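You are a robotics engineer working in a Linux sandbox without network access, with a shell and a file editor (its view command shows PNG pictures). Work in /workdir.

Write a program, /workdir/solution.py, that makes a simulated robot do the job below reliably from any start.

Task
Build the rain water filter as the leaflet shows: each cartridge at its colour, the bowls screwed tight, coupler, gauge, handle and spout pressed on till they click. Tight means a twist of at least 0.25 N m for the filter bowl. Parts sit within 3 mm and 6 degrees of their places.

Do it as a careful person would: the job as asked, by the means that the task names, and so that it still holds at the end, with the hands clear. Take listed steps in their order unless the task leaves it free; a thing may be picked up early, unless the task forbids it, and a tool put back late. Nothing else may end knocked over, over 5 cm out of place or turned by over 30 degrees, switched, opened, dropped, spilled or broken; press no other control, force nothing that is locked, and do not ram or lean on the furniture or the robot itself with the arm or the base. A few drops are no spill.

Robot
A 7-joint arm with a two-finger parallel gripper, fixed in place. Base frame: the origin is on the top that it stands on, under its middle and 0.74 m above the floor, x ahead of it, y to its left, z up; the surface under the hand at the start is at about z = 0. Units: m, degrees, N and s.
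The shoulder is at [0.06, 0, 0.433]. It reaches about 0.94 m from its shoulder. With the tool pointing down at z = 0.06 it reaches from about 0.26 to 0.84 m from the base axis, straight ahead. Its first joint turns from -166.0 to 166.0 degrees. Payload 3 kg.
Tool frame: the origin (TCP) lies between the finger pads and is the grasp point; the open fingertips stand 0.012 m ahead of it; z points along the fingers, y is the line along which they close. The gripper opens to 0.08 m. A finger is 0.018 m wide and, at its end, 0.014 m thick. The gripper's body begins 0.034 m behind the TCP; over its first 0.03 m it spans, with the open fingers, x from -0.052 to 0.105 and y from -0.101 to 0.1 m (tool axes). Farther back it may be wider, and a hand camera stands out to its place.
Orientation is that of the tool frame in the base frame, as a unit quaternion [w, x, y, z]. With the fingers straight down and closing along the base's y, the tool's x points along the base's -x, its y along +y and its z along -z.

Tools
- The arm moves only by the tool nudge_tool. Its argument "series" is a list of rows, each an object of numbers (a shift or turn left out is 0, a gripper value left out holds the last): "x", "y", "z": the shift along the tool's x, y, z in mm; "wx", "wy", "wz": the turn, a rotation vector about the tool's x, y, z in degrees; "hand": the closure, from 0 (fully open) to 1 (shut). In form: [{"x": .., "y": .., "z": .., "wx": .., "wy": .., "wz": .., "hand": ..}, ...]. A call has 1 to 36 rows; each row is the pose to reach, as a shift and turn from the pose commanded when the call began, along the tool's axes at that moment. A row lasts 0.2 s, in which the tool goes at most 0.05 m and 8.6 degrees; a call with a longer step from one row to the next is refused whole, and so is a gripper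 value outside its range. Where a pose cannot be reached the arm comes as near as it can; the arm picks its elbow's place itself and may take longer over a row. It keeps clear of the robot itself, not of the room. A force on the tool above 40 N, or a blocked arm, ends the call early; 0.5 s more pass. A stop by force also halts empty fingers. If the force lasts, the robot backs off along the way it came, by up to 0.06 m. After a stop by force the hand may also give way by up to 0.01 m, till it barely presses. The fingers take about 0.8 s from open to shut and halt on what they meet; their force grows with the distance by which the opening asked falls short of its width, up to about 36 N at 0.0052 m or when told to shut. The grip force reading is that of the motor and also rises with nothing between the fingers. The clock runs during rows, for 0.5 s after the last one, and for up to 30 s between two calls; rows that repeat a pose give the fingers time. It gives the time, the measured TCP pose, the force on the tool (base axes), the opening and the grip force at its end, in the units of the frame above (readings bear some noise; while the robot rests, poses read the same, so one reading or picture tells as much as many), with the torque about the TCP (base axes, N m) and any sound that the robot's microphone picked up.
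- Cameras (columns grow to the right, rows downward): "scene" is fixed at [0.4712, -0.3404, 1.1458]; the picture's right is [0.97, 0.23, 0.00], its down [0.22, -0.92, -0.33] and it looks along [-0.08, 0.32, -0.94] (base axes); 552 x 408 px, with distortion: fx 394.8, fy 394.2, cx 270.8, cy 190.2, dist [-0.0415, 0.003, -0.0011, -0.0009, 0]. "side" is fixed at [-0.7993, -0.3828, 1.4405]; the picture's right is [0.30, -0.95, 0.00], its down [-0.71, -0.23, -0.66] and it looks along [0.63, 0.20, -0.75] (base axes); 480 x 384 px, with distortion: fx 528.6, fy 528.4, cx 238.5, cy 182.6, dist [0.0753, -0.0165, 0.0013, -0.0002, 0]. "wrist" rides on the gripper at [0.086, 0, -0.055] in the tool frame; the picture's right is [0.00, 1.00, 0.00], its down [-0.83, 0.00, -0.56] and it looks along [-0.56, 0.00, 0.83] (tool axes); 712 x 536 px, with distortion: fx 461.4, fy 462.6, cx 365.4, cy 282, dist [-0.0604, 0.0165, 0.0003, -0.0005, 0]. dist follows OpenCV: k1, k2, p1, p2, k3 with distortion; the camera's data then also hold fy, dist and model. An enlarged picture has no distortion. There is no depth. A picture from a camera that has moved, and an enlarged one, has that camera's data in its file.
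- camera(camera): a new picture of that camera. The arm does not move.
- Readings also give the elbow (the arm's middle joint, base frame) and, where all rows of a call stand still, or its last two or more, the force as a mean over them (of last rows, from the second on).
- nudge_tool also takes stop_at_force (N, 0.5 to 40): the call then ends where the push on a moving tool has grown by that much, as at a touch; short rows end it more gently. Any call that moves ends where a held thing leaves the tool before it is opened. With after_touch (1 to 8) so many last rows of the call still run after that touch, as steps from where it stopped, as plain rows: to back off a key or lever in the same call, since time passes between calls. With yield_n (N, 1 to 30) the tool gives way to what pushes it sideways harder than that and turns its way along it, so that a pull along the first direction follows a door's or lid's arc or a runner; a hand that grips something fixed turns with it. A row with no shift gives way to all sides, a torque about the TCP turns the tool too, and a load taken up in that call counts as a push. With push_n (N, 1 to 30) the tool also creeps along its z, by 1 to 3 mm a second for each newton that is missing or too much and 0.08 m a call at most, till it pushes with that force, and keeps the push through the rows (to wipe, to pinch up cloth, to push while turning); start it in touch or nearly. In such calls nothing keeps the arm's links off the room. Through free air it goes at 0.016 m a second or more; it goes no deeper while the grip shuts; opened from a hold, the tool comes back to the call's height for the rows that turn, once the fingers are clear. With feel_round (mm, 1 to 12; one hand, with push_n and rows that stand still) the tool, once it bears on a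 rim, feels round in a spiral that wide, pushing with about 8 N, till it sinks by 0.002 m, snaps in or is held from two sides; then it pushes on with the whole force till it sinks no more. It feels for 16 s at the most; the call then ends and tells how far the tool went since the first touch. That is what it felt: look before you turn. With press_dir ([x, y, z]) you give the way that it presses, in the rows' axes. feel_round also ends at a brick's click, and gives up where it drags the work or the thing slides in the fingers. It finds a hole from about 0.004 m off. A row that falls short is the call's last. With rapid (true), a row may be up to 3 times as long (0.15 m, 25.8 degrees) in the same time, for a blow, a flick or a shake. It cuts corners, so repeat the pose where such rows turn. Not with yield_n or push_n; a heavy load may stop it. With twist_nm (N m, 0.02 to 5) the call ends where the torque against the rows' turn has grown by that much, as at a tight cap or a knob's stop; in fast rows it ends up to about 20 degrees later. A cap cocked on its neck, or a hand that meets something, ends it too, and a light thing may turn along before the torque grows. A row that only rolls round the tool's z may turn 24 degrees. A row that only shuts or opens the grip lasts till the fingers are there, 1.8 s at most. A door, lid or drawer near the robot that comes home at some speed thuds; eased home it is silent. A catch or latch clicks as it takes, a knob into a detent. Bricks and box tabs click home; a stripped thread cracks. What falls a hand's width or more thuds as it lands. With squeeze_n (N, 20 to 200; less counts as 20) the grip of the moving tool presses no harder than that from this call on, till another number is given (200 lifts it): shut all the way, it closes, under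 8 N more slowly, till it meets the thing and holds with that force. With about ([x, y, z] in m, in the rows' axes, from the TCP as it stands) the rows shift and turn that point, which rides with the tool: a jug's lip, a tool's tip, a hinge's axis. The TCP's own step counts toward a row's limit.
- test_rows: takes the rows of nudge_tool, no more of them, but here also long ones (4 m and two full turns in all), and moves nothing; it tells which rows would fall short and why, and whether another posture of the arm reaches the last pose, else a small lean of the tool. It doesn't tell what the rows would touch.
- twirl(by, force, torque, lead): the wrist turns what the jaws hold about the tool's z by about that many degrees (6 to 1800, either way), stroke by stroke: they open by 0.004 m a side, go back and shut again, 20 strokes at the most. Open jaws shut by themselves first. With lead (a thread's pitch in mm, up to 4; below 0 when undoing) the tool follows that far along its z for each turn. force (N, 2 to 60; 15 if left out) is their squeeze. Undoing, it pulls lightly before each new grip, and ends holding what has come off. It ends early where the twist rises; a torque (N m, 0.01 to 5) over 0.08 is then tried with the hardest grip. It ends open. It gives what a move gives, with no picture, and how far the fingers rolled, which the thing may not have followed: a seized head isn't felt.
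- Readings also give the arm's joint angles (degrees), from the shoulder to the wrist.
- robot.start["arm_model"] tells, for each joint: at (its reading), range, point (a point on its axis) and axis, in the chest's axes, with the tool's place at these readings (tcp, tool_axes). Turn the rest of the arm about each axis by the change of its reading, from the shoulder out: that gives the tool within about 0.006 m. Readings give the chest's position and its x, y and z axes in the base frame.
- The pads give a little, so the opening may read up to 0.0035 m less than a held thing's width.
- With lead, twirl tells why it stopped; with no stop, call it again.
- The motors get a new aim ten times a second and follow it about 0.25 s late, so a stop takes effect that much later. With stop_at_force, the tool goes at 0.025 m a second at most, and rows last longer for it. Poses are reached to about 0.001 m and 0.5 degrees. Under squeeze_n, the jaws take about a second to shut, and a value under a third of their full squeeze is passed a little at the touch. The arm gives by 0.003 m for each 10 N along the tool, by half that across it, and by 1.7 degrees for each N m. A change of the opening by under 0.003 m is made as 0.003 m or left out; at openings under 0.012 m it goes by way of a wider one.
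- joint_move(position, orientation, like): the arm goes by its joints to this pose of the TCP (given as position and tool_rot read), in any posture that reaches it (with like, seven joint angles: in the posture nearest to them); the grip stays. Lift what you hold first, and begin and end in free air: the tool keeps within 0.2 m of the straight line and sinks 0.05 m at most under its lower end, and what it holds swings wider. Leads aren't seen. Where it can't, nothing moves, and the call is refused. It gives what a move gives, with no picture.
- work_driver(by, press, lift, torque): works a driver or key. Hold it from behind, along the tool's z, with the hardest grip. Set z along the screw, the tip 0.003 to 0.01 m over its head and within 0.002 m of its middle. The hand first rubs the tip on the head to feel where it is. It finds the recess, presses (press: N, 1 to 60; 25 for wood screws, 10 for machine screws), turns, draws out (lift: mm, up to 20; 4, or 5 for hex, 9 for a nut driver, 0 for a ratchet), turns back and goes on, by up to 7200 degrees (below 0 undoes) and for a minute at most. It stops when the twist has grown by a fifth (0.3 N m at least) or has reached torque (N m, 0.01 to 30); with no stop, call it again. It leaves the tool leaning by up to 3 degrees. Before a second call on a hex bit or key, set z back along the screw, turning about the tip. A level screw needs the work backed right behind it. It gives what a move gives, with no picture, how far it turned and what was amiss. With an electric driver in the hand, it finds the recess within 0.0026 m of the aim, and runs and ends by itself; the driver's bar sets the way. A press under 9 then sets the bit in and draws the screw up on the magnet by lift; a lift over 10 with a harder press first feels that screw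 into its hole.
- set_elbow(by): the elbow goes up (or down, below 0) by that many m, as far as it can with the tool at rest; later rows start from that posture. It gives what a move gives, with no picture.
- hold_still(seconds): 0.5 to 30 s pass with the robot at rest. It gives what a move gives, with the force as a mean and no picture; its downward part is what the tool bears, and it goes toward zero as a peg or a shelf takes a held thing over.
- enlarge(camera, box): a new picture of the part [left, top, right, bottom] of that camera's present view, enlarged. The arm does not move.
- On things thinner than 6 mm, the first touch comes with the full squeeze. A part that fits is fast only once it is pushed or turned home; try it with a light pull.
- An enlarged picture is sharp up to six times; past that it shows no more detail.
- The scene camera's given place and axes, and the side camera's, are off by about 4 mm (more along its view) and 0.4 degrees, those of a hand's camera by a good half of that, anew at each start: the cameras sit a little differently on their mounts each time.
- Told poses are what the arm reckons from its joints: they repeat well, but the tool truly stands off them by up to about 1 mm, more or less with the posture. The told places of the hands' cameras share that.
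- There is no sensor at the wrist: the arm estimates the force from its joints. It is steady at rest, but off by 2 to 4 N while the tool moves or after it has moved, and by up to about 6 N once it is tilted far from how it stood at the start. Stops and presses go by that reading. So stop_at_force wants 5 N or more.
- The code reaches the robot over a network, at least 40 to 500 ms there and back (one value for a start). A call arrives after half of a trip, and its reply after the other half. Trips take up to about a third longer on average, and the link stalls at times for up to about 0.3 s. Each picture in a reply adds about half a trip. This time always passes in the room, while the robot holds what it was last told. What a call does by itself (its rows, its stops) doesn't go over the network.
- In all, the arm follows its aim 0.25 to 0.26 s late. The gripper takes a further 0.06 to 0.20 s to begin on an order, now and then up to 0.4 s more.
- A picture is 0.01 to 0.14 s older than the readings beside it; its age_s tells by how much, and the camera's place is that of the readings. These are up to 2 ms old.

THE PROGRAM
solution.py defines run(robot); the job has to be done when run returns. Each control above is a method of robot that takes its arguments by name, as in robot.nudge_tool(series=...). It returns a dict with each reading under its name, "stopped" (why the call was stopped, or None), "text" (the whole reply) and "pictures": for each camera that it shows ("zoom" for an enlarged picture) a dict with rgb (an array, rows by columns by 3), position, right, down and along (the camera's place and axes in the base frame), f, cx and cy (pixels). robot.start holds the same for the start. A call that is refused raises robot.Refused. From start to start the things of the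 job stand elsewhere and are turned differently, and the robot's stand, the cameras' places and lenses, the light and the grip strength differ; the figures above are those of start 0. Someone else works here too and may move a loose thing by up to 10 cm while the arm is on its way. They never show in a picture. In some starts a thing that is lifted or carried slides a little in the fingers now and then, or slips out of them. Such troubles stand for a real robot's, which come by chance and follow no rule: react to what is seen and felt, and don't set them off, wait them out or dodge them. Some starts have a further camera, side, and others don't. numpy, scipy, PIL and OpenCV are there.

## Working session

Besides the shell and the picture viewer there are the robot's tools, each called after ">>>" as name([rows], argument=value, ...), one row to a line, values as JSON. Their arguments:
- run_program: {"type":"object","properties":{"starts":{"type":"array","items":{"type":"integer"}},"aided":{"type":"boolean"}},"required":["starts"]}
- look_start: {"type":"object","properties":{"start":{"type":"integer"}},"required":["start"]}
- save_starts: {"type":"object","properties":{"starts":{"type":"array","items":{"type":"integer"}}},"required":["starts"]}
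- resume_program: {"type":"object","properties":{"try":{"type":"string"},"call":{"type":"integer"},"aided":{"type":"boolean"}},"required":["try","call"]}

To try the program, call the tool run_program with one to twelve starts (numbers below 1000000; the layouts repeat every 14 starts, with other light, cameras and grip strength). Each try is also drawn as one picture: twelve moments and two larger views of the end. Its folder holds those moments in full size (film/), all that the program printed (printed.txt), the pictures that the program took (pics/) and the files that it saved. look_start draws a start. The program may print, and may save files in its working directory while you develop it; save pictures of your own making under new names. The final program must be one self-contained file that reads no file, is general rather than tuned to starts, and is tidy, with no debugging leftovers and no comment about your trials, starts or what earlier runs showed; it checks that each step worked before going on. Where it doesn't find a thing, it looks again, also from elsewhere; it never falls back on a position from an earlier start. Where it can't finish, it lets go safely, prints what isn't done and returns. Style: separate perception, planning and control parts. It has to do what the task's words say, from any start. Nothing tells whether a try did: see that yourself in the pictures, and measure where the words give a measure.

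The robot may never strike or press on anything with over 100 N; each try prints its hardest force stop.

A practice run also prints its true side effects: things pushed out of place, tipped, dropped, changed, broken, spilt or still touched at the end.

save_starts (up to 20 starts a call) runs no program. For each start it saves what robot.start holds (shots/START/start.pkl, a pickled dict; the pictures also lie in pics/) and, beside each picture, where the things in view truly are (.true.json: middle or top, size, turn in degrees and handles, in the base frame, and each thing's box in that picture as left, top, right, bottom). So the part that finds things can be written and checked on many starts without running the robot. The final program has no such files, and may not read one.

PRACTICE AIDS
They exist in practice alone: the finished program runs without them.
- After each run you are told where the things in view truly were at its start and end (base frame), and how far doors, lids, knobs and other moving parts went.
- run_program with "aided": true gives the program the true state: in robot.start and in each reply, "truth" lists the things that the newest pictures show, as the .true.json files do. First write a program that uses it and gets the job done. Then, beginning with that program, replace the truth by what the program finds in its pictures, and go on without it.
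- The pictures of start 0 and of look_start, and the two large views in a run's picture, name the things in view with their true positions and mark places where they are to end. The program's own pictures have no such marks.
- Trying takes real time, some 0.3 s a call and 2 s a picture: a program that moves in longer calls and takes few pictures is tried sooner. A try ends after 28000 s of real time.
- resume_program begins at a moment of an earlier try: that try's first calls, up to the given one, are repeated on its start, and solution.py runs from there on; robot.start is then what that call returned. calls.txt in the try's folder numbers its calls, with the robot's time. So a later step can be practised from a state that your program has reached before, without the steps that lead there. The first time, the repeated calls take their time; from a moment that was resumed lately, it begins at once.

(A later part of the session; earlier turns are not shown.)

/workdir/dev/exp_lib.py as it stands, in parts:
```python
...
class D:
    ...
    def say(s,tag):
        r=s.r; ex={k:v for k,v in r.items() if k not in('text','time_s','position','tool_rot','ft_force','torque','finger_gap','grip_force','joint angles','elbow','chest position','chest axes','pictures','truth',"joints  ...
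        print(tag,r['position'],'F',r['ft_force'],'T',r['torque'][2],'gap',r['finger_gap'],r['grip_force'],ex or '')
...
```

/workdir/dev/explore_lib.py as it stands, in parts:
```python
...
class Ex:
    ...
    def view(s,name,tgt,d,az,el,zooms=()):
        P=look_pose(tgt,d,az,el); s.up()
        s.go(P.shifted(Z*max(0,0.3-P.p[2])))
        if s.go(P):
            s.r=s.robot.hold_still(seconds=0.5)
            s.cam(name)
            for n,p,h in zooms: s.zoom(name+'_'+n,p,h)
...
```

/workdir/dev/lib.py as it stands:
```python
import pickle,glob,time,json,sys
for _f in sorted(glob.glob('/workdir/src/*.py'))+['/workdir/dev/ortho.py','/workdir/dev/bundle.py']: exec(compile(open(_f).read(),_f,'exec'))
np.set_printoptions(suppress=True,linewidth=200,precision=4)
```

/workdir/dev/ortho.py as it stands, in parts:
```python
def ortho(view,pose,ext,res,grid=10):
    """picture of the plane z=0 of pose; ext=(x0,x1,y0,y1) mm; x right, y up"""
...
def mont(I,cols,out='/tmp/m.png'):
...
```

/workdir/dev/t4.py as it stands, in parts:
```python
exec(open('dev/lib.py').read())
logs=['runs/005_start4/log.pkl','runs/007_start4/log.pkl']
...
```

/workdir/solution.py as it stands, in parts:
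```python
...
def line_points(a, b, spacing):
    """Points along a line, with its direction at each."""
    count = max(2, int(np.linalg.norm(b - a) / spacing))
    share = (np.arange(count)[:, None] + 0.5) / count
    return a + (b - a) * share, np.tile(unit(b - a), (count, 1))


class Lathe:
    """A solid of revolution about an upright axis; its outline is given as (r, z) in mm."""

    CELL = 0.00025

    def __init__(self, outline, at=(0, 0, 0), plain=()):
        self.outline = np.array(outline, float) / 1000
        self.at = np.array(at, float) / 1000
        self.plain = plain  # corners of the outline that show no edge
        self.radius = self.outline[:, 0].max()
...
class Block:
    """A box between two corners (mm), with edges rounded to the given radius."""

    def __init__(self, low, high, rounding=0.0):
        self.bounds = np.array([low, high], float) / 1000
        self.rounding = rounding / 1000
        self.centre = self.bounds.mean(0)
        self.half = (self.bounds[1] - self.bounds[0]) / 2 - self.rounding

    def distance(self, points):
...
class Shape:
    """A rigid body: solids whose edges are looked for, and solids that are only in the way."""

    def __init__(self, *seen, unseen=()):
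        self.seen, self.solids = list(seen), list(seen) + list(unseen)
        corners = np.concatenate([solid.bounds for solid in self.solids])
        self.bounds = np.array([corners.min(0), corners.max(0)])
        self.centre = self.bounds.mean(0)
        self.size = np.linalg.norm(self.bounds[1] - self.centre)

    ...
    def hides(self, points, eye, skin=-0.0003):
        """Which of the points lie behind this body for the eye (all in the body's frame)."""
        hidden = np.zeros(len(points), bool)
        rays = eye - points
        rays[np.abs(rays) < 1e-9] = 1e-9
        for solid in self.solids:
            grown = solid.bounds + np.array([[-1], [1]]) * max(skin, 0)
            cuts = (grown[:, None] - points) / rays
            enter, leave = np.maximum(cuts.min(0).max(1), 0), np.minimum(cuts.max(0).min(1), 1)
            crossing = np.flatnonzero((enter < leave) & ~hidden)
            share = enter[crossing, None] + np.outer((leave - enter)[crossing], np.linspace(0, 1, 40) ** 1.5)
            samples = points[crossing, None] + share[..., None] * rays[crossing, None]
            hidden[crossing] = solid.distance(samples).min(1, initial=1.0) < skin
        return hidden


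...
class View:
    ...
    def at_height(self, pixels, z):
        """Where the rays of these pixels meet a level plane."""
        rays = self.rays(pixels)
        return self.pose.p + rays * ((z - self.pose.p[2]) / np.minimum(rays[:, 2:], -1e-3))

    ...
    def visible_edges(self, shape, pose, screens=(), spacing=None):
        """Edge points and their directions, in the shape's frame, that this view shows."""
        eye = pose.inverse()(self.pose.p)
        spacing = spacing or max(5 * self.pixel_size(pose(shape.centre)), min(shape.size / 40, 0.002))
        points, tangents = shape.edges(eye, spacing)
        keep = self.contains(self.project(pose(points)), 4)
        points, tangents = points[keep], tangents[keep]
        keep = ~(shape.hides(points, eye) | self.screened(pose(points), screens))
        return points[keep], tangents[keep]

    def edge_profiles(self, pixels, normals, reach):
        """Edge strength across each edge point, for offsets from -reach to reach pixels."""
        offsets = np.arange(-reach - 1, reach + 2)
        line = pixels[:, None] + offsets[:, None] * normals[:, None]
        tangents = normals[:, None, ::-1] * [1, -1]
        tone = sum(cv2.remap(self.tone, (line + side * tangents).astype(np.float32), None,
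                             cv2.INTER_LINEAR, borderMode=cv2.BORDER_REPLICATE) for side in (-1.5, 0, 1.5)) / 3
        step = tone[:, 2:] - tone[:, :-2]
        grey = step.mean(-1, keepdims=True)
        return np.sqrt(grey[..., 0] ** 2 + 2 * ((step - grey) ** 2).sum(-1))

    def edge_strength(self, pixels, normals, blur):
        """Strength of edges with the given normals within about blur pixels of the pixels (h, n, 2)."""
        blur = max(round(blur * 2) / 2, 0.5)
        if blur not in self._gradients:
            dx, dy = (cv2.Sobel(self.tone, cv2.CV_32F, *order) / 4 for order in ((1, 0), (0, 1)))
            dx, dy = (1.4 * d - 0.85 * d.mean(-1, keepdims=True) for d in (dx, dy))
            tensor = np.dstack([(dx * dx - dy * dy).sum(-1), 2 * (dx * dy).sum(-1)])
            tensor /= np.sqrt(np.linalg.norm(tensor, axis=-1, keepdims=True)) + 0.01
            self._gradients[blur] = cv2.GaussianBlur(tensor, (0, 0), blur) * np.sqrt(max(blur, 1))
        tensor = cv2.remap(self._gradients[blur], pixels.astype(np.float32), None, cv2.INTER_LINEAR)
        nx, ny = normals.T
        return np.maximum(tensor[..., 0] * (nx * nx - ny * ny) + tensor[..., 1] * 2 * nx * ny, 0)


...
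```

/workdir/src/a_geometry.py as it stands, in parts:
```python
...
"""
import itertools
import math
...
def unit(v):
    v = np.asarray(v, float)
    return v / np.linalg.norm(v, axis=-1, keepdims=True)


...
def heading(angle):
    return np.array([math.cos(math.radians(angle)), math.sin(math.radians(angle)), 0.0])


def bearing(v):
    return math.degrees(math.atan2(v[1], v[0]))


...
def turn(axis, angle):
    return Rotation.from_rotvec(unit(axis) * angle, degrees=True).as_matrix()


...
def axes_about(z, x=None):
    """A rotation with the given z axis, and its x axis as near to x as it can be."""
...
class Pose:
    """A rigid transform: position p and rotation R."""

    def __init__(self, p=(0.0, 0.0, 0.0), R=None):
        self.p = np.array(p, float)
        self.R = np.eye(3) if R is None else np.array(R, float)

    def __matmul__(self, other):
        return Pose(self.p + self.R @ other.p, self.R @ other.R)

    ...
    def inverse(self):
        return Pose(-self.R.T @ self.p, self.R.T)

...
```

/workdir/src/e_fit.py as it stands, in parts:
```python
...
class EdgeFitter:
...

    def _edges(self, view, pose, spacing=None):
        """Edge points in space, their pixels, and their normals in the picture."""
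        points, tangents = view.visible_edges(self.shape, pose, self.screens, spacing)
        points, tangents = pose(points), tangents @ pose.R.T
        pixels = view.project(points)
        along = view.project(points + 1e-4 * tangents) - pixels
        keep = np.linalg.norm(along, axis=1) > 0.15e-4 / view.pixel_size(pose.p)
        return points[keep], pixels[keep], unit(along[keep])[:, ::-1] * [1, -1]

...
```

View /tmp/m.png

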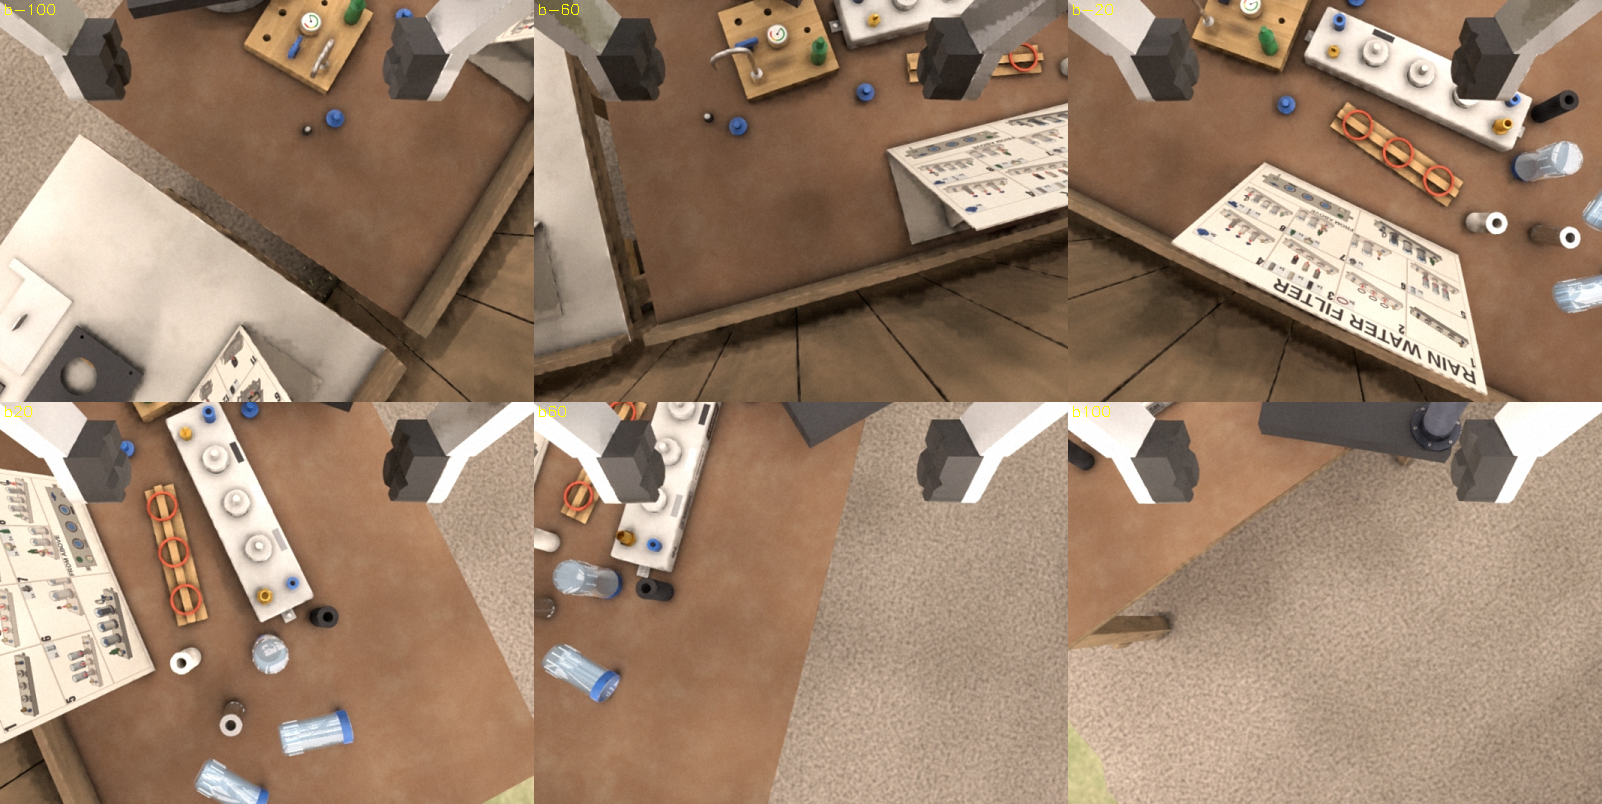

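```bash
cd /workdir && cat > /tmp/col.py <<'E'
exec(open('dev/lib.py').read())
def pics():
    for i in range(14):
        s=pickle.load(open(f'shots/{i}/start.pkl','rb'))
        yield f's{i}',s['pictures']['scene']['rgb']
        yield f'w{i}',s['pictures']['wrist']['rgb']
    for n,p,r in pickle.load(open('runs/018_start14/log.pkl','rb'))[:4]: yield n,p['rgb']
I=[]
for n,rgb in pics():
    L=np.log(cv2.GaussianBlur(rgb.astype(np.float32),(0,0),.8)+8); u=(L[...,0]-L[...,2]).ravel(); v=(L[...,1]-(L[...,0]+L[...,2])/2).ravel()
    H=np.histogram2d(v,u,bins=(110,200),range=((-.5,.6),(-1.5,1.5)))[0][::-1]
    im=cv2.applyColorMap((np.log1p(H)/9*255).clip(0,255).astype(np.uint8),cv2.COLORMAP_INFERNO); 
    for x in np.arange(-1.5,1.5,.5): im[:,int((x+1.5)/3*200)]=(90,90,90)
    im[60]=(90,90,90); cv2.putText(im,n,(2,12),0,.4,(0,255,0),1); I.append(cv2.resize(im,None,fx=1.9,fy=1.3))
mont(I,4)
E
python3 /tmp/col.py
```

```text
(no output)
```

View /tmp/m.png

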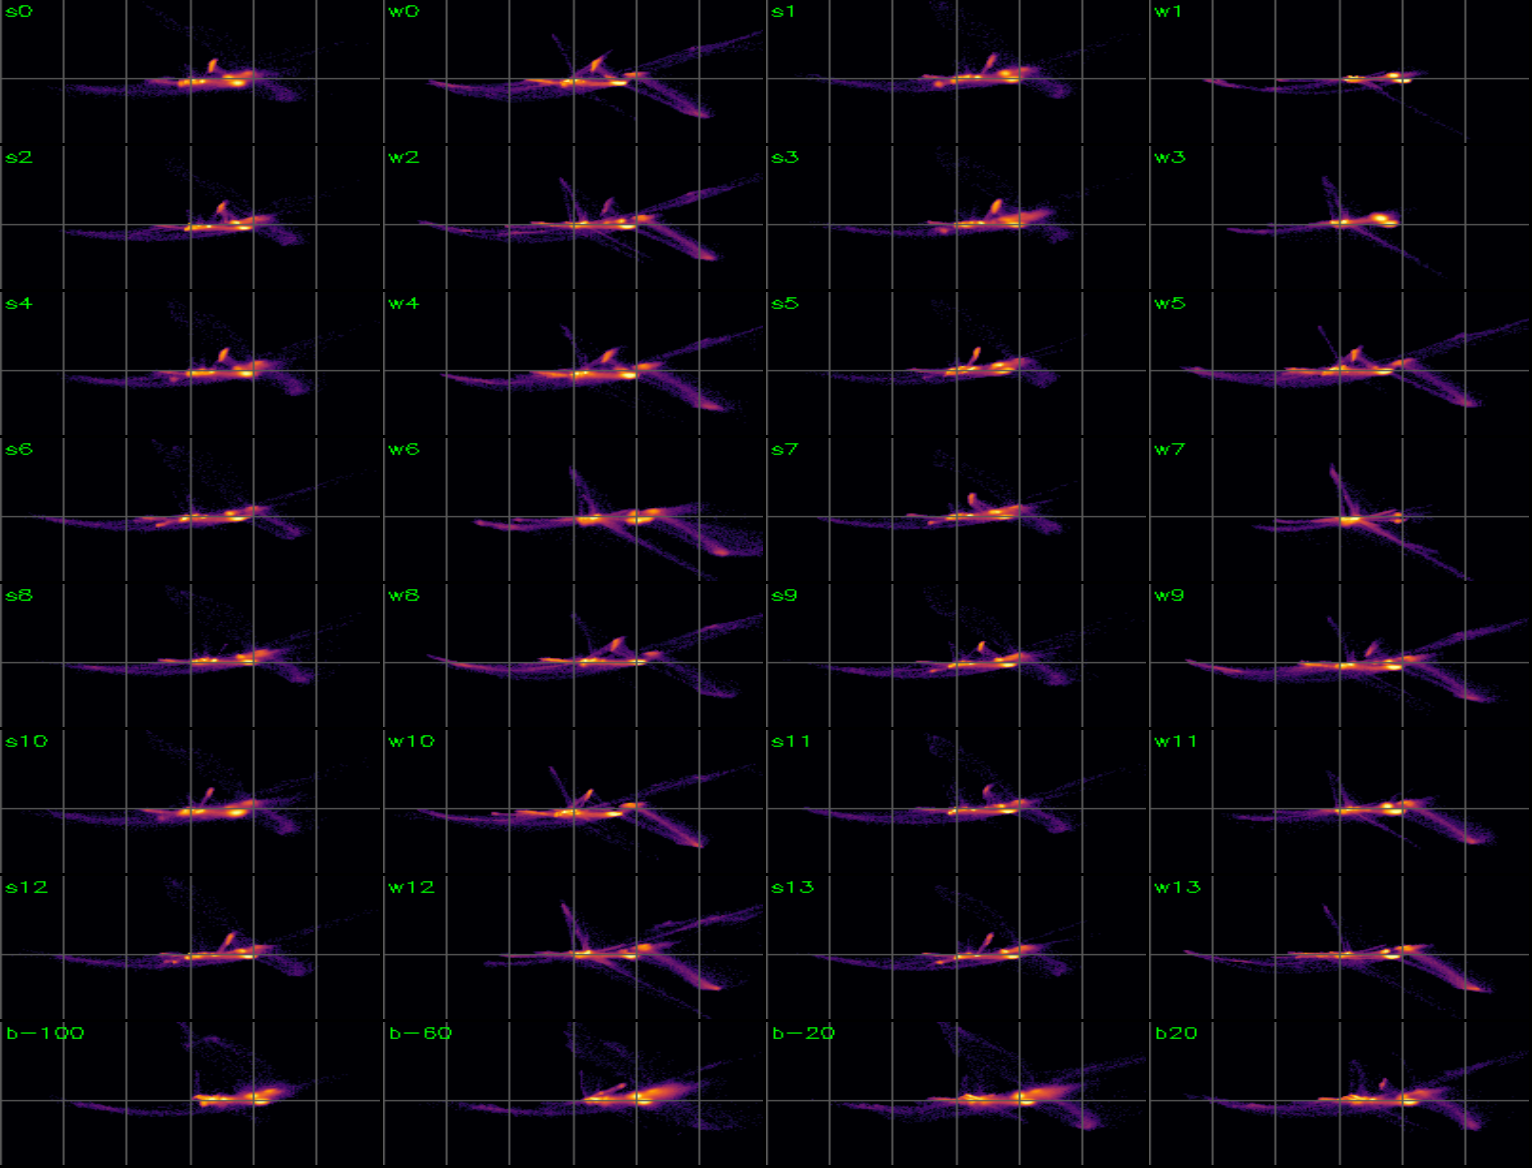

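```bash
cd /workdir
cat > src/b_solids.py <<'E'
# ======================================================================================
# Shapes: solids that know their surface, their distance field and their visible edges
# ======================================================================================

PLAIN, GLASS, BLUE, GREEN, RED, BRASS, WOOD, TABLE = range(8)


def line_points(a, b, spacing):
    """Points along a line, with its direction at each."""
    count = max(2, int(np.linalg.norm(b - a) / spacing))
    share = (np.arange(count)[:, None] + 0.5) / count
    return a + (b - a) * share, np.tile(unit(b - a), (count, 1))


def steps(start, end, spacing):
    """Evenly spaced values or points from start to end, both included."""
    return np.linspace(start, end, int(np.linalg.norm(np.subtract(end, start)) / spacing) + 2)


def circle(radius, spacing):
    """Level unit vectors, about a spacing apart on a circle."""
    angle = np.linspace(0, 2 * np.pi, max(8, int(2 * np.pi * radius / spacing)), False)
    return np.column_stack([np.cos(angle), np.sin(angle), 0 * angle])


def joined(pieces):
    return tuple(np.concatenate(arrays) for arrays in zip(*pieces))


class Lathe:
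    """A solid of revolution about an upright axis; its outline is given as (r, z) in mm."""

    CELL = 0.00025

    def __init__(self, outline, paint=PLAIN, at=(0, 0, 0), smooth=()):
        self.outline = np.array(outline, float) / 1000
        self.paint, self.at = paint, np.array(at, float) / 1000
        self.smooth = smooth  # corners of the outline that show no edge
        self.radius = self.outline[:, 0].max()
        self.bottom, self.top = self.outline[:, 1].min(), self.outline[:, 1].max()
        self.bounds = self.at + [[-self.radius, -self.radius, self.bottom],
                                 [self.radius, self.radius, self.top]]
        self.sides = [(a, b) for a, b in zip(self.outline, np.roll(self.outline, -1, 0)) if a[0] or b[0]]

    @functools.cached_property
    def _field(self):
        r, z = np.meshgrid(np.arange(0, self.radius + 2 * self.CELL, self.CELL),
                           np.arange(self.bottom - self.CELL, self.top + 2 * self.CELL, self.CELL))
        nearest, inside = np.full(r.shape, 1.0), np.zeros(r.shape, bool)
        for (r0, z0), (r1, z1) in self.sides:
            share = np.clip(((r - r0) * (r1 - r0) + (z - z0) * (z1 - z0))
                            / ((r1 - r0) ** 2 + (z1 - z0) ** 2), 0, 1)
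            nearest = np.minimum(nearest, np.hypot(r - r0 - share * (r1 - r0), z - z0 - share * (z1 - z0)))
            if z0 != z1:
                inside ^= ((z0 > z) != (z1 > z)) & (r < r0 + (z - z0) * (r1 - r0) / (z1 - z0))
        return np.where(inside, -nearest, nearest)

    def distance(self, points):
        local = points - self.at
        column = np.hypot(local[..., 0], local[..., 1]) / self.CELL
        row = (local[..., 2] - self.bottom) / self.CELL + 1
        near_column = np.minimum(column, self._field.shape[1] - 1)
        near_row = np.clip(row, 0, self._field.shape[0] - 1)
        field = self._field[(near_row + 0.5).astype(int), (near_column + 0.5).astype(int)]
        beyond = np.hypot(column - near_column, row - near_row) * self.CELL
        return np.where(beyond > 0, np.hypot(field, beyond), field)

    def surface(self, spacing):
        pieces = []
        for a, b in self.sides:
            along = unit(b - a)
            for r, z in steps(a, b, spacing)[:-1]:
                out = circle(r, spacing)[:None if r else 1]
                pieces.append((self.at + out * r + Z * z, out * along[1] - Z * along[0]))
        return joined(pieces)

    def edges(self, eye, spacing):
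        eye = eye - self.at
        found = []
        for index, (r, z) in enumerate(self.outline):
            if r > 0 and index not in self.smooth:
                out = circle(r, spacing)
                found.append((out * r + Z * z, np.cross(Z, out)))
        for (r0, z0), (r1, z1) in self.sides:
            if z1 - z0 < 0.0015 or min(r0, r1) == 0:
                continue
            cosine = (r0 + (r1 - r0) / (z1 - z0) * (eye[2] - z0)) / max(np.hypot(*eye[:2]), 1e-6)
            for side in (-1, 1) if abs(cosine) < 1 else ():
                out = heading(bearing(eye) + side * math.degrees(math.acos(cosine)))
                found.append(line_points(out * r0 + Z * z0, out * r1 + Z * z1, spacing))
        return [(points + self.at, tangents) for points, tangents in found]


class Block:
    """A box between two corners (mm), with edges rounded to the given radius."""

    def __init__(self, low, high, paint=PLAIN, rounding=0.0):
        self.bounds = np.sort(np.array([low, high], float), axis=0) / 1000
        self.paint, self.rounding = paint, rounding / 1000
        self.centre = self.bounds.mean(0)
        self.half = (self.bounds[1] - self.bounds[0]) / 2 - self.rounding

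    def distance(self, points):
        beyond = np.abs(points - self.centre) - self.half
        outside = np.maximum(beyond, 0)
        return np.sqrt((outside * outside).sum(-1)) + np.minimum(beyond.max(-1), 0) - self.rounding

    def surface(self, spacing):
        pieces = []
        for axis, end in itertools.product(range(3), (0, 1)):
            lines = [steps(low, high, spacing) for low, high in self.bounds.T]
            lines[axis] = self.bounds[end, axis]
            points = np.stack(np.meshgrid(*lines), -1).reshape(-1, 3)
            pieces.append((points, np.tile(np.eye(3)[axis] * (2 * end - 1), (len(points), 1))))
        return joined(pieces)

    def edges(self, eye, spacing):
        found = []
        for along, signs in itertools.product(range(3), itertools.product((-1, 1), repeat=2)):
            out = np.insert(np.array(signs, float), along, 0.0)
            way = np.eye(3)[along]
            middle = self.centre + out * self.half
            normal = unit(np.cross(way, eye - middle))
            normal *= np.sign(normal @ out)
            if (normal * out < 0).any():
                if self.rounding > 0:
                    continue
                normal = unit(out)
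            middle = middle + normal * self.rounding
            found.append(line_points(middle - way * self.half, middle + way * self.half, spacing))
        return found


class Rod:
    """A straight round rod between two points (mm)."""

    def __init__(self, start, end, radius, paint=PLAIN):
        self.start, self.end = np.array([start, end], float) / 1000
        self.radius, self.paint = radius / 1000, paint
        self.bounds = np.sort([self.start, self.end], axis=0) + [[-self.radius], [self.radius]]

    def distance(self, points):
        span = self.end - self.start
        share = np.clip((points - self.start) @ span / (span @ span), 0, 1)
        return np.linalg.norm(points - self.start - share[..., None] * span, axis=-1) - self.radius

    def surface(self, spacing):
        out = circle(self.radius, spacing) @ axes_about(self.end - self.start).T
        return joined([(middle + out * self.radius, out) for middle in steps(self.start, self.end, spacing)])

    def edges(self, eye, spacing):
        out = unit(np.cross(self.end - self.start, eye - self.start)) * self.radius
        return [line_points(self.start + side, self.end + side, spacing) for side in (out, -out)]


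class Shape:
    """A rigid body: solids whose edges are looked for, and solids that are only in the way."""

    def __init__(self, *seen, unseen=()):
        self.seen, self.solids = list(seen), list(seen) + list(unseen)
        corners = np.concatenate([solid.bounds for solid in self.solids])
        self.bounds = np.array([corners.min(0), corners.max(0)])
        self.centre = self.bounds.mean(0)
        self.size = np.linalg.norm(self.bounds[1] - self.centre)

    def distance(self, points):
        return np.min([solid.distance(points) for solid in self.solids], axis=0)

    @functools.cache
    def surface(self, spacing):
        """Points on the outside, with the normal and the paint at each."""
        pieces = [(*solid.surface(spacing), solid.paint) for solid in self.solids]
        points, normals, paints = joined([(p, n, np.full(len(p), paint)) for p, n, paint in pieces])
        bare = self.distance(points + 0.001 * normals) > 0
        return points[bare], normals[bare], paints[bare]

    def points(self, spacing):
        return self.surface(spacing)[0]

    @functools.cached_property
    def hulls(self):
        """For each solid, its paint and some points that span it."""
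        return [(solid.paint, solid.surface(np.ptp(solid.bounds, axis=0).max() / 6)[0]) for solid in self.solids]

    def edges(self, eye, spacing):
        return joined([edge for solid in self.seen for edge in solid.edges(eye, spacing)])

    def hides(self, points, eye, skin=-0.0003):
        """Which of the points lie behind this body for the eye (all in the body's frame)."""
        hidden = np.zeros(len(points), bool)
        rays = eye - points
        rays[np.abs(rays) < 1e-9] = 1e-9
        for solid in self.solids:
            grown = solid.bounds + np.array([[-1], [1]]) * max(skin, 0)
            cuts = (grown[:, None] - points) / rays
            enter, leave = np.maximum(cuts.min(0).max(1), 0), np.minimum(cuts.max(0).min(1), 1)
            crossing = np.flatnonzero((enter < leave) & ~hidden)
            if len(crossing):
                share = enter[crossing, None] + np.outer((leave - enter)[crossing], np.linspace(0, 1, 40) ** 1.5)
                samples = points[crossing, None] + share[..., None] * rays[crossing, None]
                hidden[crossing] = solid.distance(samples).min(1) < skin
        return hidden


E
cat > src/c_kit.py <<'E'
# ======================================================================================
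# The kit and the robot, as shapes (mm)
# ======================================================================================

def cylinder(radius, bottom, top, paint=PLAIN, at=(0, 0, 0)):
    return Lathe([(0, bottom), (radius, bottom), (radius, top), (0, top)], paint, at)


def tube(inner, outer, bottom, top, paint=PLAIN, at=(0, 0, 0), smooth=()):
    return Lathe([(inner, bottom), (outer, bottom), (outer, top), (inner, top)], paint, at, smooth)


def at_mm(place):
    return (1000 * place[0], 1000 * place[1], 0)


class Kind:
    """A sort of thing: its shape and the ways in which it can rest on a level top.

    A rest is a turn about x and then about y. The symmetry tells how many equal turns about z
    the shape has. The stem is the length by which the thing sinks into a hole.
    """

    def __init__(self, name, shape, paint, rests=((0, 0),), symmetry=24, stem=0.0):
        self.name, self.shape, self.paint, self.stem = name, shape, paint, stem
        self.twins = [Pose(R=turn(Z, 360 * k / symmetry)) for k in range(symmetry)]
        self.round = symmetry > 4
        outside = shape.points(shape.size / 20)
        rotations = [turn(Y, about_y) @ turn(X, about_x) for about_x, about_y in rests]
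        self.rests = [Pose(-Z * (outside @ R[2]).min(), R) for R in rotations]


class Thing:
    """Something on the table, where it was last seen."""

    def __init__(self, kind, pose):
        self.kind, self.pose = kind, pose

    @property
    def centre(self):
        return self.pose(self.kind.shape.centre)


# The manifold's x runs to its inlet, its y to the side with the colour labels.
DECK, BOSS_TOP, SPIGOT_TOP = 0.040, 0.058, 0.076
BOSS_X = (0.095, 0.0, -0.095)
INLET, GAUGE_PORT = (0.180, -0.028), (0.180, 0.028)
TAP_STEM, SPOUT_PORT = (-0.168, -0.030), (-0.182, 0.026)
LABEL_Y = 0.0435
THREAD_PITCH_MM = 3.0

BOSSES = [Lathe([(0, 40), (24, 40), (24, 56), (23, 58), (7.4, 58), (7.4, 72), (5.8, 76), (0, 76)],
                at=at_mm((x, 0)), smooth=(1, 2)) for x in BOSS_X]
LABELS = [Block((1000 * x - 22, 37, 39.9), (1000 * x + 22, 50, 40.1)) for x in BOSS_X]
INLET_PIPE = Lathe([(6.5, 50), (10.55, 50), (10.55, 68.7), (9.4, 72), (6.5, 72)], BRASS, at_mm(INLET), (0, 2))
GAUGE_SOCKET = tube(5.5, 11, 40, 58, BLUE, at_mm(GAUGE_PORT), (0,))
SPOUT_SOCKET = tube(6.5, 12, 40, 62, BLUE, at_mm(SPOUT_PORT), (0,))
BLADE = Block((-172.5, -32.5, 51), (-163.5, -27.5, 64), BRASS, 0.7)
MANIFOLD = Kind("manifold", Shape(
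    *BOSSES, *LABELS, INLET_PIPE, GAUGE_SOCKET, SPOUT_SOCKET, BLADE,
    unseen=[Block((-220, -55, 0), (220, 55, 39.7), rounding=4), Block((-242, -11, 0), (242, 11, 7)),
            cylinder(15, 40, 50, BRASS, at_mm(INLET)), cylinder(11, 40, 52, BRASS, at_mm(TAP_STEM))]),
    PLAIN, symmetry=1)

# A part's origin is the middle of its foot, its z its axis as it is built in.
SEAL = Kind("seal", Shape(tube(25.1, 29.7, 0, 4.5, RED)), RED)
CARTRIDGE = Kind("cartridge", Shape(tube(9, 18.8, 0, 90)), PLAIN, [(0, 0), (0, 90)])
PLUG = Kind("plug", Shape(
    Lathe([(0, 0), (6.5, 0), (8, 2), (8, 10), (17.5, 10), (17.5, 13), (7, 14), (7, 27), (6, 28), (0, 28)],
          BLUE, smooth=(2, 3))), BLUE, [(0, 0), (0, 41), (0, 127), (0, 180)], stem=0.010)
STRAINER = Kind("strainer", Shape(
    Lathe([(0, 0), (5, 0), (6, 2), (6, 10), (9.8, 10), (9.8, 12), (6.15, 12), (6.15, 26), (3.9, 28), (0, 28)],
          smooth=(2, 3))), PLAIN, [(0, 0), (0, 65), (0, 104)], stem=0.010)
BOWL = Kind("bowl", Shape(
    tube(24.6, 29.3, 0, 17, BLUE, smooth=(3,)),
    Lathe([(24.6, 17), (28.2, 17), (28.2, 125), (22, 130), (0, 130), (0, 126), (24.6, 124)], GLASS,
          smooth=(0, 1, 3, 6))), GLASS, [(0, 0), (0, 90), (0, 180)])
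COUPLER = Kind("coupler", Shape(
    Lathe([(11, 0), (15.9, 0), (15.9, 19), (14.7, 21), (14.7, 47), (7.45, 51), (6.2, 57), (7.45, 57), (6.2, 65),
           (7.45, 65), (5.8, 73), (0, 73), (0, 42), (11, 42)], GREEN, smooth=(0, 2, 3, 6, 8, 13))),
    GREEN, [(0, 0), (0, 90)])
GAUGE = Kind("gauge", Shape(
    Lathe([(0, 23), (20, 23), (20, 38), (17.7, 38), (0, 38)]),
    Lathe([(0, 0), (5, 0), (5, 16), (9, 16), (9, 23), (0, 23)], BRASS)),
    PLAIN, [(0, 0), (0, 57), (0, 90), (0, 180)], stem=0.016)
HANDLE = Kind("handle", Shape(
    Block((-23, -4.4, 16), (23, 4.4, 32), BLUE, 2), Block((-10, -8, 0), (10, 8, 16.5), BLUE, 0.7)),
    BLUE, [(0, 0), (90, 0), (103, 0), (180, 0), (0, 51)], symmetry=2)
NECK = [(0, 0, 44), (0, 0, 125), (0.8, 0, 132), (4, 0, 139.5), (11, 0, 147), (20, 0, 151.3), (30, 0, 152.3),
        (40, 0, 151.3), (49, 0, 147), (56, 0, 139.5), (59.2, 0, 132), (60, 0, 125), (60, 0, 117)]
SPOUT = Kind("spout", Shape(
    Lathe([(0, 0), (6, 0), (6, 18), (11, 18), (11, 42), (4.8, 46), (0, 46)]),
    *[Rod(start, end, 4.8) for start, end in zip(NECK, NECK[1:])]),
    PLAIN, [(0, 0), (93.5, 0), (-93.5, 0)], symmetry=1, stem=0.018)

# The furniture of the job: the block of fittings, the seals' rack and the leaflet's board.
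HOLDER_TOP, HOLDER_PITCH = 0.025, 0.062
HOLDER = Kind("block of fittings", Shape(Block((-94, -94, 0), (94, 94, 25), WOOD)), WOOD, symmetry=4)
RACK_TOP = 0.016
RACK = Kind("rack", Shape(Block((-140, -29, 0), (140, 29, 7), WOOD), Block((-141, -8, 7), (141, 8, 16), WOOD)),
            WOOD, symmetry=2)
BOARD = Kind("leaflet", Shape(Block((-210, -2, 0), (210, 0, 300))), PLAIN, [(30, 0)], symmetry=1)

# The robot's stand in the base frame, its hand in the tool's frame, and balls round its links.
STAND = Kind("stand", Shape(
    Block((-190, -134, 0), (146, 215, 100)), cylinder(45, 100, 120, at=(-160, 165, 0)),
    Block((-95, -95, 100), (60, 95, 200)), cylinder(62, 100, 500, at=(60, 0, 0)),
    Lathe([(0, 100), (85, 100), (75, 130), (62, 240), (0, 240)], at=(60, 0, 0))), PLAIN, symmetry=1)
POLE = np.array([-0.16, 0.165])
JAW_RANGE, FINGER_TIP = 0.08, 0.012
HAND = Shape(Block((-21, -102, -112), (21, 102, -34)), Block((-52, -17, -85), (-21, 17, -48)),
             Block((77, -15, -82), (110, 15, -50)), Rod((25, 0, -95), (85, 0, -72), 12),
             cylinder(44, -170, -108), Block((-28, -88, -150), (28, 0, -112)))
CAMERA = Pose((0.0856, 0.0, -0.0536), np.column_stack([Y, unit([-0.827, 0, -0.562]), unit([-0.562, 0, 0.827])]))
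ARM_BALLS = [  # link, middle, radius
    (2, (0, 0, -80), 60), (2, (80, 40, 0), 65), (3, (0, 0, 40), 65), (3, (-80, 80, 0), 62),
    (4, (0, 0, -220), 60), (4, (0, 50, -170), 50), (4, (0, 80, -120), 36), (4, (0, 85, -70), 36),
    (4, (0, 70, 0), 58), (5, (0, 0, 0), 56), (5, (85, 30, 0), 54), (5, (85, -10, 0), 52)]


@functools.cache
def fingers(gap_mm):
    """The two fingers at an opening, in the tool's frame."""
    return Shape(*[Block((-width, side * (gap_mm / 2 + inner), back), (width, side * (gap_mm / 2 + outer), front))
                   for side in (-1, 1) for width, inner, outer, back, front
                   in ((9, 0, 15, -6, 12), (11, 8, 19, -14, -6), (12, 10, 25, -34, -14))])


E
sed -i 's/^import itertools/import functools\nimport itertools/' src/a_geometry.py
cat > src/d_view.py <<'E'
# ======================================================================================
# Perception: pictures, finding things by their colours and fitting them to their edges
# ======================================================================================

class View:
    """An undistorted picture with its camera. The mount corrects the camera's told place."""

    # How warm (red against blue) and how green each paint looks under neutral light.
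    TINTS = {PLAIN: (0.02, 0.0), GLASS: (-0.24, 0.0), BLUE: (-0.85, -0.06), GREEN: (-0.2, 0.3), RED: (0.85, -0.2),
             BRASS: (1.05, 0.2), WOOD: (0.56, 0.06), TABLE: (0.42, -0.01)}

    def __init__(self, picture, mount=None, cast=(0.05, -0.005), hand=()):
        self.rgb = np.asarray(picture["rgb"], np.uint8)
        axes = np.column_stack([picture["right"], picture["down"], picture["along"]])
        self.told = Pose(picture["position"], Rotation.from_matrix(axes).as_matrix())
        self.focal = np.array([picture["f"], picture.get("fy", picture["f"])])
        self.middle = np.array([picture["cx"], picture["cy"]])
        self.size = np.array(self.rgb.shape[1::-1])
        self.hand = list(hand)  # (shape, pose) of the fingers
        self.adjust(mount or Pose(), cast)

    def adjust(self, mount, cast):
        self.pose, self.cast = self.told @ mount, np.array(cast)
        self._paints, self._gradients = None, {}

    def project(self, points):
        local = (points - self.pose.p) @ self.pose.R
        return local[..., :2] / np.maximum(local[..., 2:], 0.01) * self.focal + self.middle

    def contains(self, pixels, border=0.0):
        return ((pixels >= border) & (pixels <= self.size - 1 - border)).all(-1)

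    def rays(self, pixels):
        return np.column_stack([(pixels - self.middle) / self.focal, np.ones(len(pixels))]) @ self.pose.R.T

    def at_height(self, pixels, z):
        """Where the rays of these pixels meet a level plane."""
        rays = self.rays(pixels)
        return self.pose.p + rays * ((z - self.pose.p[2]) / np.minimum(rays[:, 2], -1e-3))[:, None]

    def pixel_size(self, point):
        return np.linalg.norm(point - self.pose.p) / self.focal[0]

    def cells(self, points):
        """Rows and columns of points in the picture, and which of them lie in it."""
        pixels = self.project(points)
        column, row = np.moveaxis(np.clip(pixels + 0.5, 0, self.size - 1).astype(np.int32), -1, 0)
        return row, column, self.contains(pixels)

    def tints(self):
        red, green, blue = np.moveaxis(np.log(cv2.GaussianBlur(self.rgb.astype(np.float32), (0, 0), 0.7) + 8), -1, 0)
        return np.dstack([red - blue, green - (red + blue) / 2])

    @property
    def paints(self):
        """For each paint, how likely it is at each pixel (0 to 255)."""
        if self._paints is None:
            warm, green = np.moveaxis(self.tints() - self.cast.astype(np.float32), -1, 0)
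            fit = np.array([-((warm - w) / 0.14) ** 2 - ((green - g) / 0.045) ** 2
                            for w, g in map(self.TINTS.get, range(len(self.TINTS)))])
            odds = np.exp(fit - fit.max(0))
            self._paints = (255 * odds / odds.sum(0)).astype(np.uint8)
        return self._paints

    def visible(self, points, screens=()):
        """Which points are in the picture and not behind the fingers or another (shape, pose)."""
        seen = self.contains(self.project(points), 4)
        for shape, pose in [*self.hand, *screens]:
            back = pose.inverse()
            seen[seen] = ~shape.hides(back(points[seen]), back(self.pose.p), 0.001)
        return seen

    def visible_edges(self, shape, pose, screens=()):
        """Edge points and their directions, in the shape's frame, that this view shows."""
        eye = pose.inverse()(self.pose.p)
        points, tangents = shape.edges(eye, max(5 * self.pixel_size(pose(shape.centre)), min(shape.size / 40, 0.002)))
        keep = self.visible(pose(points), screens)
        keep[keep] = ~shape.hides(points[keep], eye)
        return points[keep], tangents[keep]

    @functools.cached_property
    def tone(self):
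        return np.sqrt(cv2.GaussianBlur(self.rgb.astype(np.float32), (0, 0), 0.7) / 255 + 0.02)

    def edge_profiles(self, pixels, normals, reach):
        """Edge strength across each edge point, for offsets from -reach to reach pixels."""
        offsets = np.arange(-reach - 1, reach + 2)
        line = pixels[:, None] + offsets[:, None] * normals[:, None]
        tangents = normals[:, None, ::-1] * [1, -1]
        tone = sum(cv2.remap(self.tone, (line + side * tangents).astype(np.float32), None,
                             cv2.INTER_LINEAR, borderMode=cv2.BORDER_REPLICATE) for side in (-1.5, 0, 1.5)) / 3
        step = tone[:, 2:] - tone[:, :-2]
        grey = step.mean(-1, keepdims=True)
        return np.sqrt(grey[..., 0] ** 2 + 2 * ((step - grey) ** 2).sum(-1))

    def edge_strength(self, pixels, normals, blur):
        """Strength of edges with the given normals within about blur pixels of the pixels (h, n, 2)."""
        blur = max(round(blur * 2) / 2, 0.5)
        if blur not in self._gradients:
            dx, dy = (cv2.Sobel(self.tone, cv2.CV_32F, *order) / 4 for order in ((1, 0), (0, 1)))
            dx, dy = (1.4 * d - 0.85 * d.mean(-1, keepdims=True) for d in (dx, dy))
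            tensor = np.dstack([(dx * dx - dy * dy).sum(-1), 2 * (dx * dy).sum(-1)])
            tensor /= np.sqrt(np.linalg.norm(tensor, axis=-1, keepdims=True)) + 0.01
            self._gradients[blur] = cv2.GaussianBlur(tensor, (0, 0), blur) * np.sqrt(max(blur, 1))
        tensor = cv2.remap(self._gradients[blur], pixels.astype(np.float32), None, cv2.INTER_LINEAR)
        nx, ny = normals.T
        return np.maximum(tensor[..., 0] * (nx * nx - ny * ny) + tensor[..., 1] * 2 * nx * ny, 0)


E
python3 - <<'E'
s=open('/workdir/src/e_fit.py').read()
s=s.replace("def _edges(self, view, pose, spacing=None):","def _edges(self, view, pose):").replace("view.visible_edges(self.shape, pose, self.screens, spacing)","view.visible_edges(self.shape, pose, self.screens)")
open('/workdir/src/e_fit.py','w').write(s.lstrip('\n').rstrip('\n')+'\n\n\n')
s=open('/workdir/src/a_geometry.py').read(); open('/workdir/src/a_geometry.py','w').write(s.rstrip('\n')+'\n\n\n')
E
cat > src/f_find.py <<'E'
class Cover:
    """What the known things take up of a view: how high they stand, and in which paints."""

    def __init__(self, view, things, table=None):
        self.view = view
        self.top = np.full(view.rgb.shape[:2], -1.0, np.float32)
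        self.paints = np.zeros((len(View.TINTS),) + self.top.shape, np.uint8)
        if table is not None:
            on_table = np.zeros(self.top.shape, np.uint8)
            self._fill(on_table, table, 1, 0)
            self.paints[:, on_table == 0] = 1
        hulls = [(paint, thing.pose(points)) for thing in things for paint, points in thing.kind.shape.hulls]
        for paint, points in sorted(hulls, key=lambda hull: hull[1][:, 2].max()):
            self._fill(self.top, points, points[:, 2].max(), 0.001)
            for alike in {PLAIN: (PLAIN, GLASS), GLASS: (PLAIN, GLASS, BLUE), BLUE: (PLAIN, GLASS, BLUE),
                          GREEN: (PLAIN, GREEN)}.get(paint, (paint,)):
                self._fill(self.paints[alike], points, 1, 0.003)
        for shape, pose in view.hand:
            for _, points in shape.hulls:
                self._fill(self.top, pose(points), 9.0, 0.003)

    def _fill(self, image, points, value, skin):
        points = points[(points - self.view.pose.p) @ self.view.pose.axis > 0.02]
        if len(points) > 2:
            hull = cv2.convexHull(np.round(self.view.project(points)).astype(np.int32))
            cv2.fillConvexPoly(image, hull, float(value))
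            cv2.polylines(image, [hull], True, float(value), 1 + int(2 * skin / self.view.pixel_size(points.mean(0))))

    def evidence(self, points, paints):
        """How well points show their paints, and whether the view can tell."""
        row, column, inside = self.view.cells(points)
        telling = inside & (points[..., 2] > self.top[row, column] - 0.004) & (self.paints[paints, row, column] == 0)
        return self.view.paints[paints, row, column] / np.float32(255), telling


class PaintSearch:
    """Looks for things of a kind: poses at which its paints fill its outline and end there."""

    def __init__(self, kind, covers):
        self.kind, self.covers = kind, covers
        self.random = np.random.default_rng(0)
        points, normals, paints = kind.shape.surface(kind.shape.size / 24)
        rank = self.random.random(len(points)) * np.bincount(paints)[paints] ** 0.6
        some = np.argsort(rank)[:220]
        self.points, self.normals, self.paints = points[some], normals[some], paints[some]
        self.halo = min(0.003 + 0.05 * kind.shape.size, 0.012)

    def scores(self, R, p):
        """A score up to 1 for each pose, and how many views' worth of evidence it rests on."""
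        points = np.einsum("hij,nj->hni", R, self.points) + p[:, None]
        normals = np.einsum("hij,nj->hni", R, self.normals)
        sums = np.zeros((4, len(p)))
        for cover in self.covers:
            near = np.flatnonzero(cover.view.contains(cover.view.project(points[:, :8])).any(1))
            sight = unit(cover.view.pose.p - points[near])
            facing = (normals[near] * sight).sum(-1)
            area = np.maximum(facing, 0)
            shown, telling = cover.evidence(points[near], self.paints)
            weight = telling * area / (area.sum(1, keepdims=True) + 1e-6)
            sums[:2, near] += [(weight * shown).sum(1), weight.sum(1)]
            outward = normals[near] - facing[..., None] * sight
            rim = np.abs(facing) < 0.4
            shown, telling = cover.evidence(points[near] + self.halo * outward, self.kind.paint)
            weight = telling * rim / (rim.sum(1, keepdims=True) + 1e-6)
            sums[2:, near] += [(weight * shown).sum(1), weight.sum(1)]
        return (sums[0] - 0.8 * sums[2] * (sums[1] + 0.1) / (sums[3] + 0.1)) / (sums[1] + 0.15), sums[1]

    def score(self, pose):
        return tuple(float(value[0]) for value in self.scores(pose.R[None], pose.p[None]))

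    def proposals(self, rests, level, allowed, count):
        """Resting poses that put some point of the thing on an unexplained pixel of its paint."""
        own = self.points[self.paints == self.kind.paint]
        found = [(np.zeros((0, 3, 3)), np.zeros((0, 3)))]
        for cover in self.covers:
            free = (cover.view.paints[self.kind.paint] > 150) & (cover.paints[self.kind.paint] == 0) & (cover.top < 1)
            free = cv2.morphologyEx(free.astype(np.uint8), cv2.MORPH_OPEN, np.ones((2, 2), np.uint8))
            pixels = np.argwhere(free)[:, ::-1].astype(float)
            pixels = pixels[allowed(cover.view.at_height(pixels, self.kind.shape.size / 4), self.kind.shape.size)]
            if len(pixels) == 0:
                continue
            pixels = self.random.choice(pixels, min(count // len(self.covers), 3 * len(pixels)))
            rest = self.random.integers(len(rests), size=len(pixels))
            yaws = Rotation.from_rotvec(np.outer(self.random.uniform(0, 2 * np.pi, len(pixels)), Z)).as_matrix()
            R = yaws @ np.array([pose.R for pose in rests])[rest]
            foot = np.array([pose.p[2] for pose in rests])[rest]
            arm = np.einsum("hij,hj->hi", R, self.random.choice(own, len(pixels)))
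            p = cover.view.at_height(pixels, foot + arm[:, 2]) - arm
            p = cover.view.at_height(pixels, level(p + R @ self.kind.shape.centre) + foot + arm[:, 2]) - arm
            keep = allowed(p + R @ self.kind.shape.centre, 0.0)
            found.append((R[keep], p[keep]))
        return joined(found)

    def polish(self, pose, reach=0.3):
        """Slides and turns a pose on its top to the best score near it."""
        best, width = -1.0, reach
        for _ in range(5):
            moves = np.vstack([np.zeros(4), self.random.normal(size=(40, 4)) * width])
            moves *= [self.kind.shape.size / 2, self.kind.shape.size / 2, 0.006 * (pose.p[2] > 0.012), 1.0]
            turns = Rotation.from_rotvec(np.outer(moves[:, 3], Z)).as_matrix()
            centre = pose(self.kind.shape.centre)
            R, p = turns @ pose.R, centre + turns @ (pose.p - centre) + moves[:, :3]
            scores = self.scores(R, p)[0]
            best, pose, width = scores.max(), Pose(p[scores.argmax()], R[scores.argmax()]), 0.55 * width
        return best, pose

    def run(self, allowed, level=lambda points: 0.0, rests=None, count=2400, keep=10):
        """Distinct (score, pose) pairs, the best first."""
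        R, p = self.proposals(rests or self.kind.rests, level, allowed, count)
        if len(p) == 0:
            return []
        scores, centres = self.scores(R, p)[0], p + R @ self.kind.shape.centre
        found = []
        while len(found) < keep and scores.max() > 0.1:
            best = scores.argmax()
            found.append(self.polish(Pose(p[best], R[best])))
            near = np.linalg.norm(centres - centres[best], axis=1) < self.kind.shape.size
            alike = (R[:, :, 2] @ R[best][:, 2] > 0.85) & (self.kind.round | (R[:, :, 0] @ R[best][:, 0] > 0.7))
            scores[near] -= 0.1
            scores[near & alike] = -1.0
        return sorted(found, key=lambda pair: -pair[0])


E
cat > dev/lib.py <<'E'
import pickle,glob,time,json,sys
for _f in sorted(glob.glob('/workdir/src/*.py'))+['/workdir/dev/ortho.py']: exec(compile(open(_f).read(),_f,'exec'))
np.set_printoptions(suppress=True,linewidth=200,precision=4)
def undistorted(p):
    if 'dist' not in p or not np.any(p['dist']): return p
    K=np.array([[p['f'],0,p['cx']],[0,p.get('fy',p['f']),p['cy']],[0,0,1]]); q=dict(p); q['rgb']=cv2.undistort(p['rgb'],K,np.array(p['dist'],float)); q.pop('dist'); return q
def truth_of(i):
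    T={}
    for f in glob.glob(f'/workdir/shots/{i}/pics/*.true.json'):
        for t in json.load(open(f))['things']: T[(t['name'],tuple(t['centre']))]=t
    return list(T.values())
PAL=np.array([(200,200,200),(255,220,150),(255,60,0),(0,200,0),(0,0,255),(0,220,255),(60,140,200),(30,40,70)],float)
def paint_pic(v): return (np.einsum('khw,kc->hwc',v.paints/255.,PAL)).astype(np.uint8)
E
cat > /tmp/t.py <<'E'
exec(open('dev/lib.py').read())
I=[]
for n,p,r in pickle.load(open('runs/018_start14/log.pkl','rb'))[1:4]: I.append(cv2.resize(paint_pic(View(undistorted(p),cast=(.1,-.005)))[::-1,::-1],None,fx=.75,fy=.75))
for i in (0,3,6):
    s=pickle.load(open(f'shots/{i}/start.pkl','rb')); I.append(paint_pic(View(undistorted(s['pictures']['scene']),cast=(0,-.01))))
mont(I,3)
E
python3 /tmp/t.py
```

```text
(no output)
```

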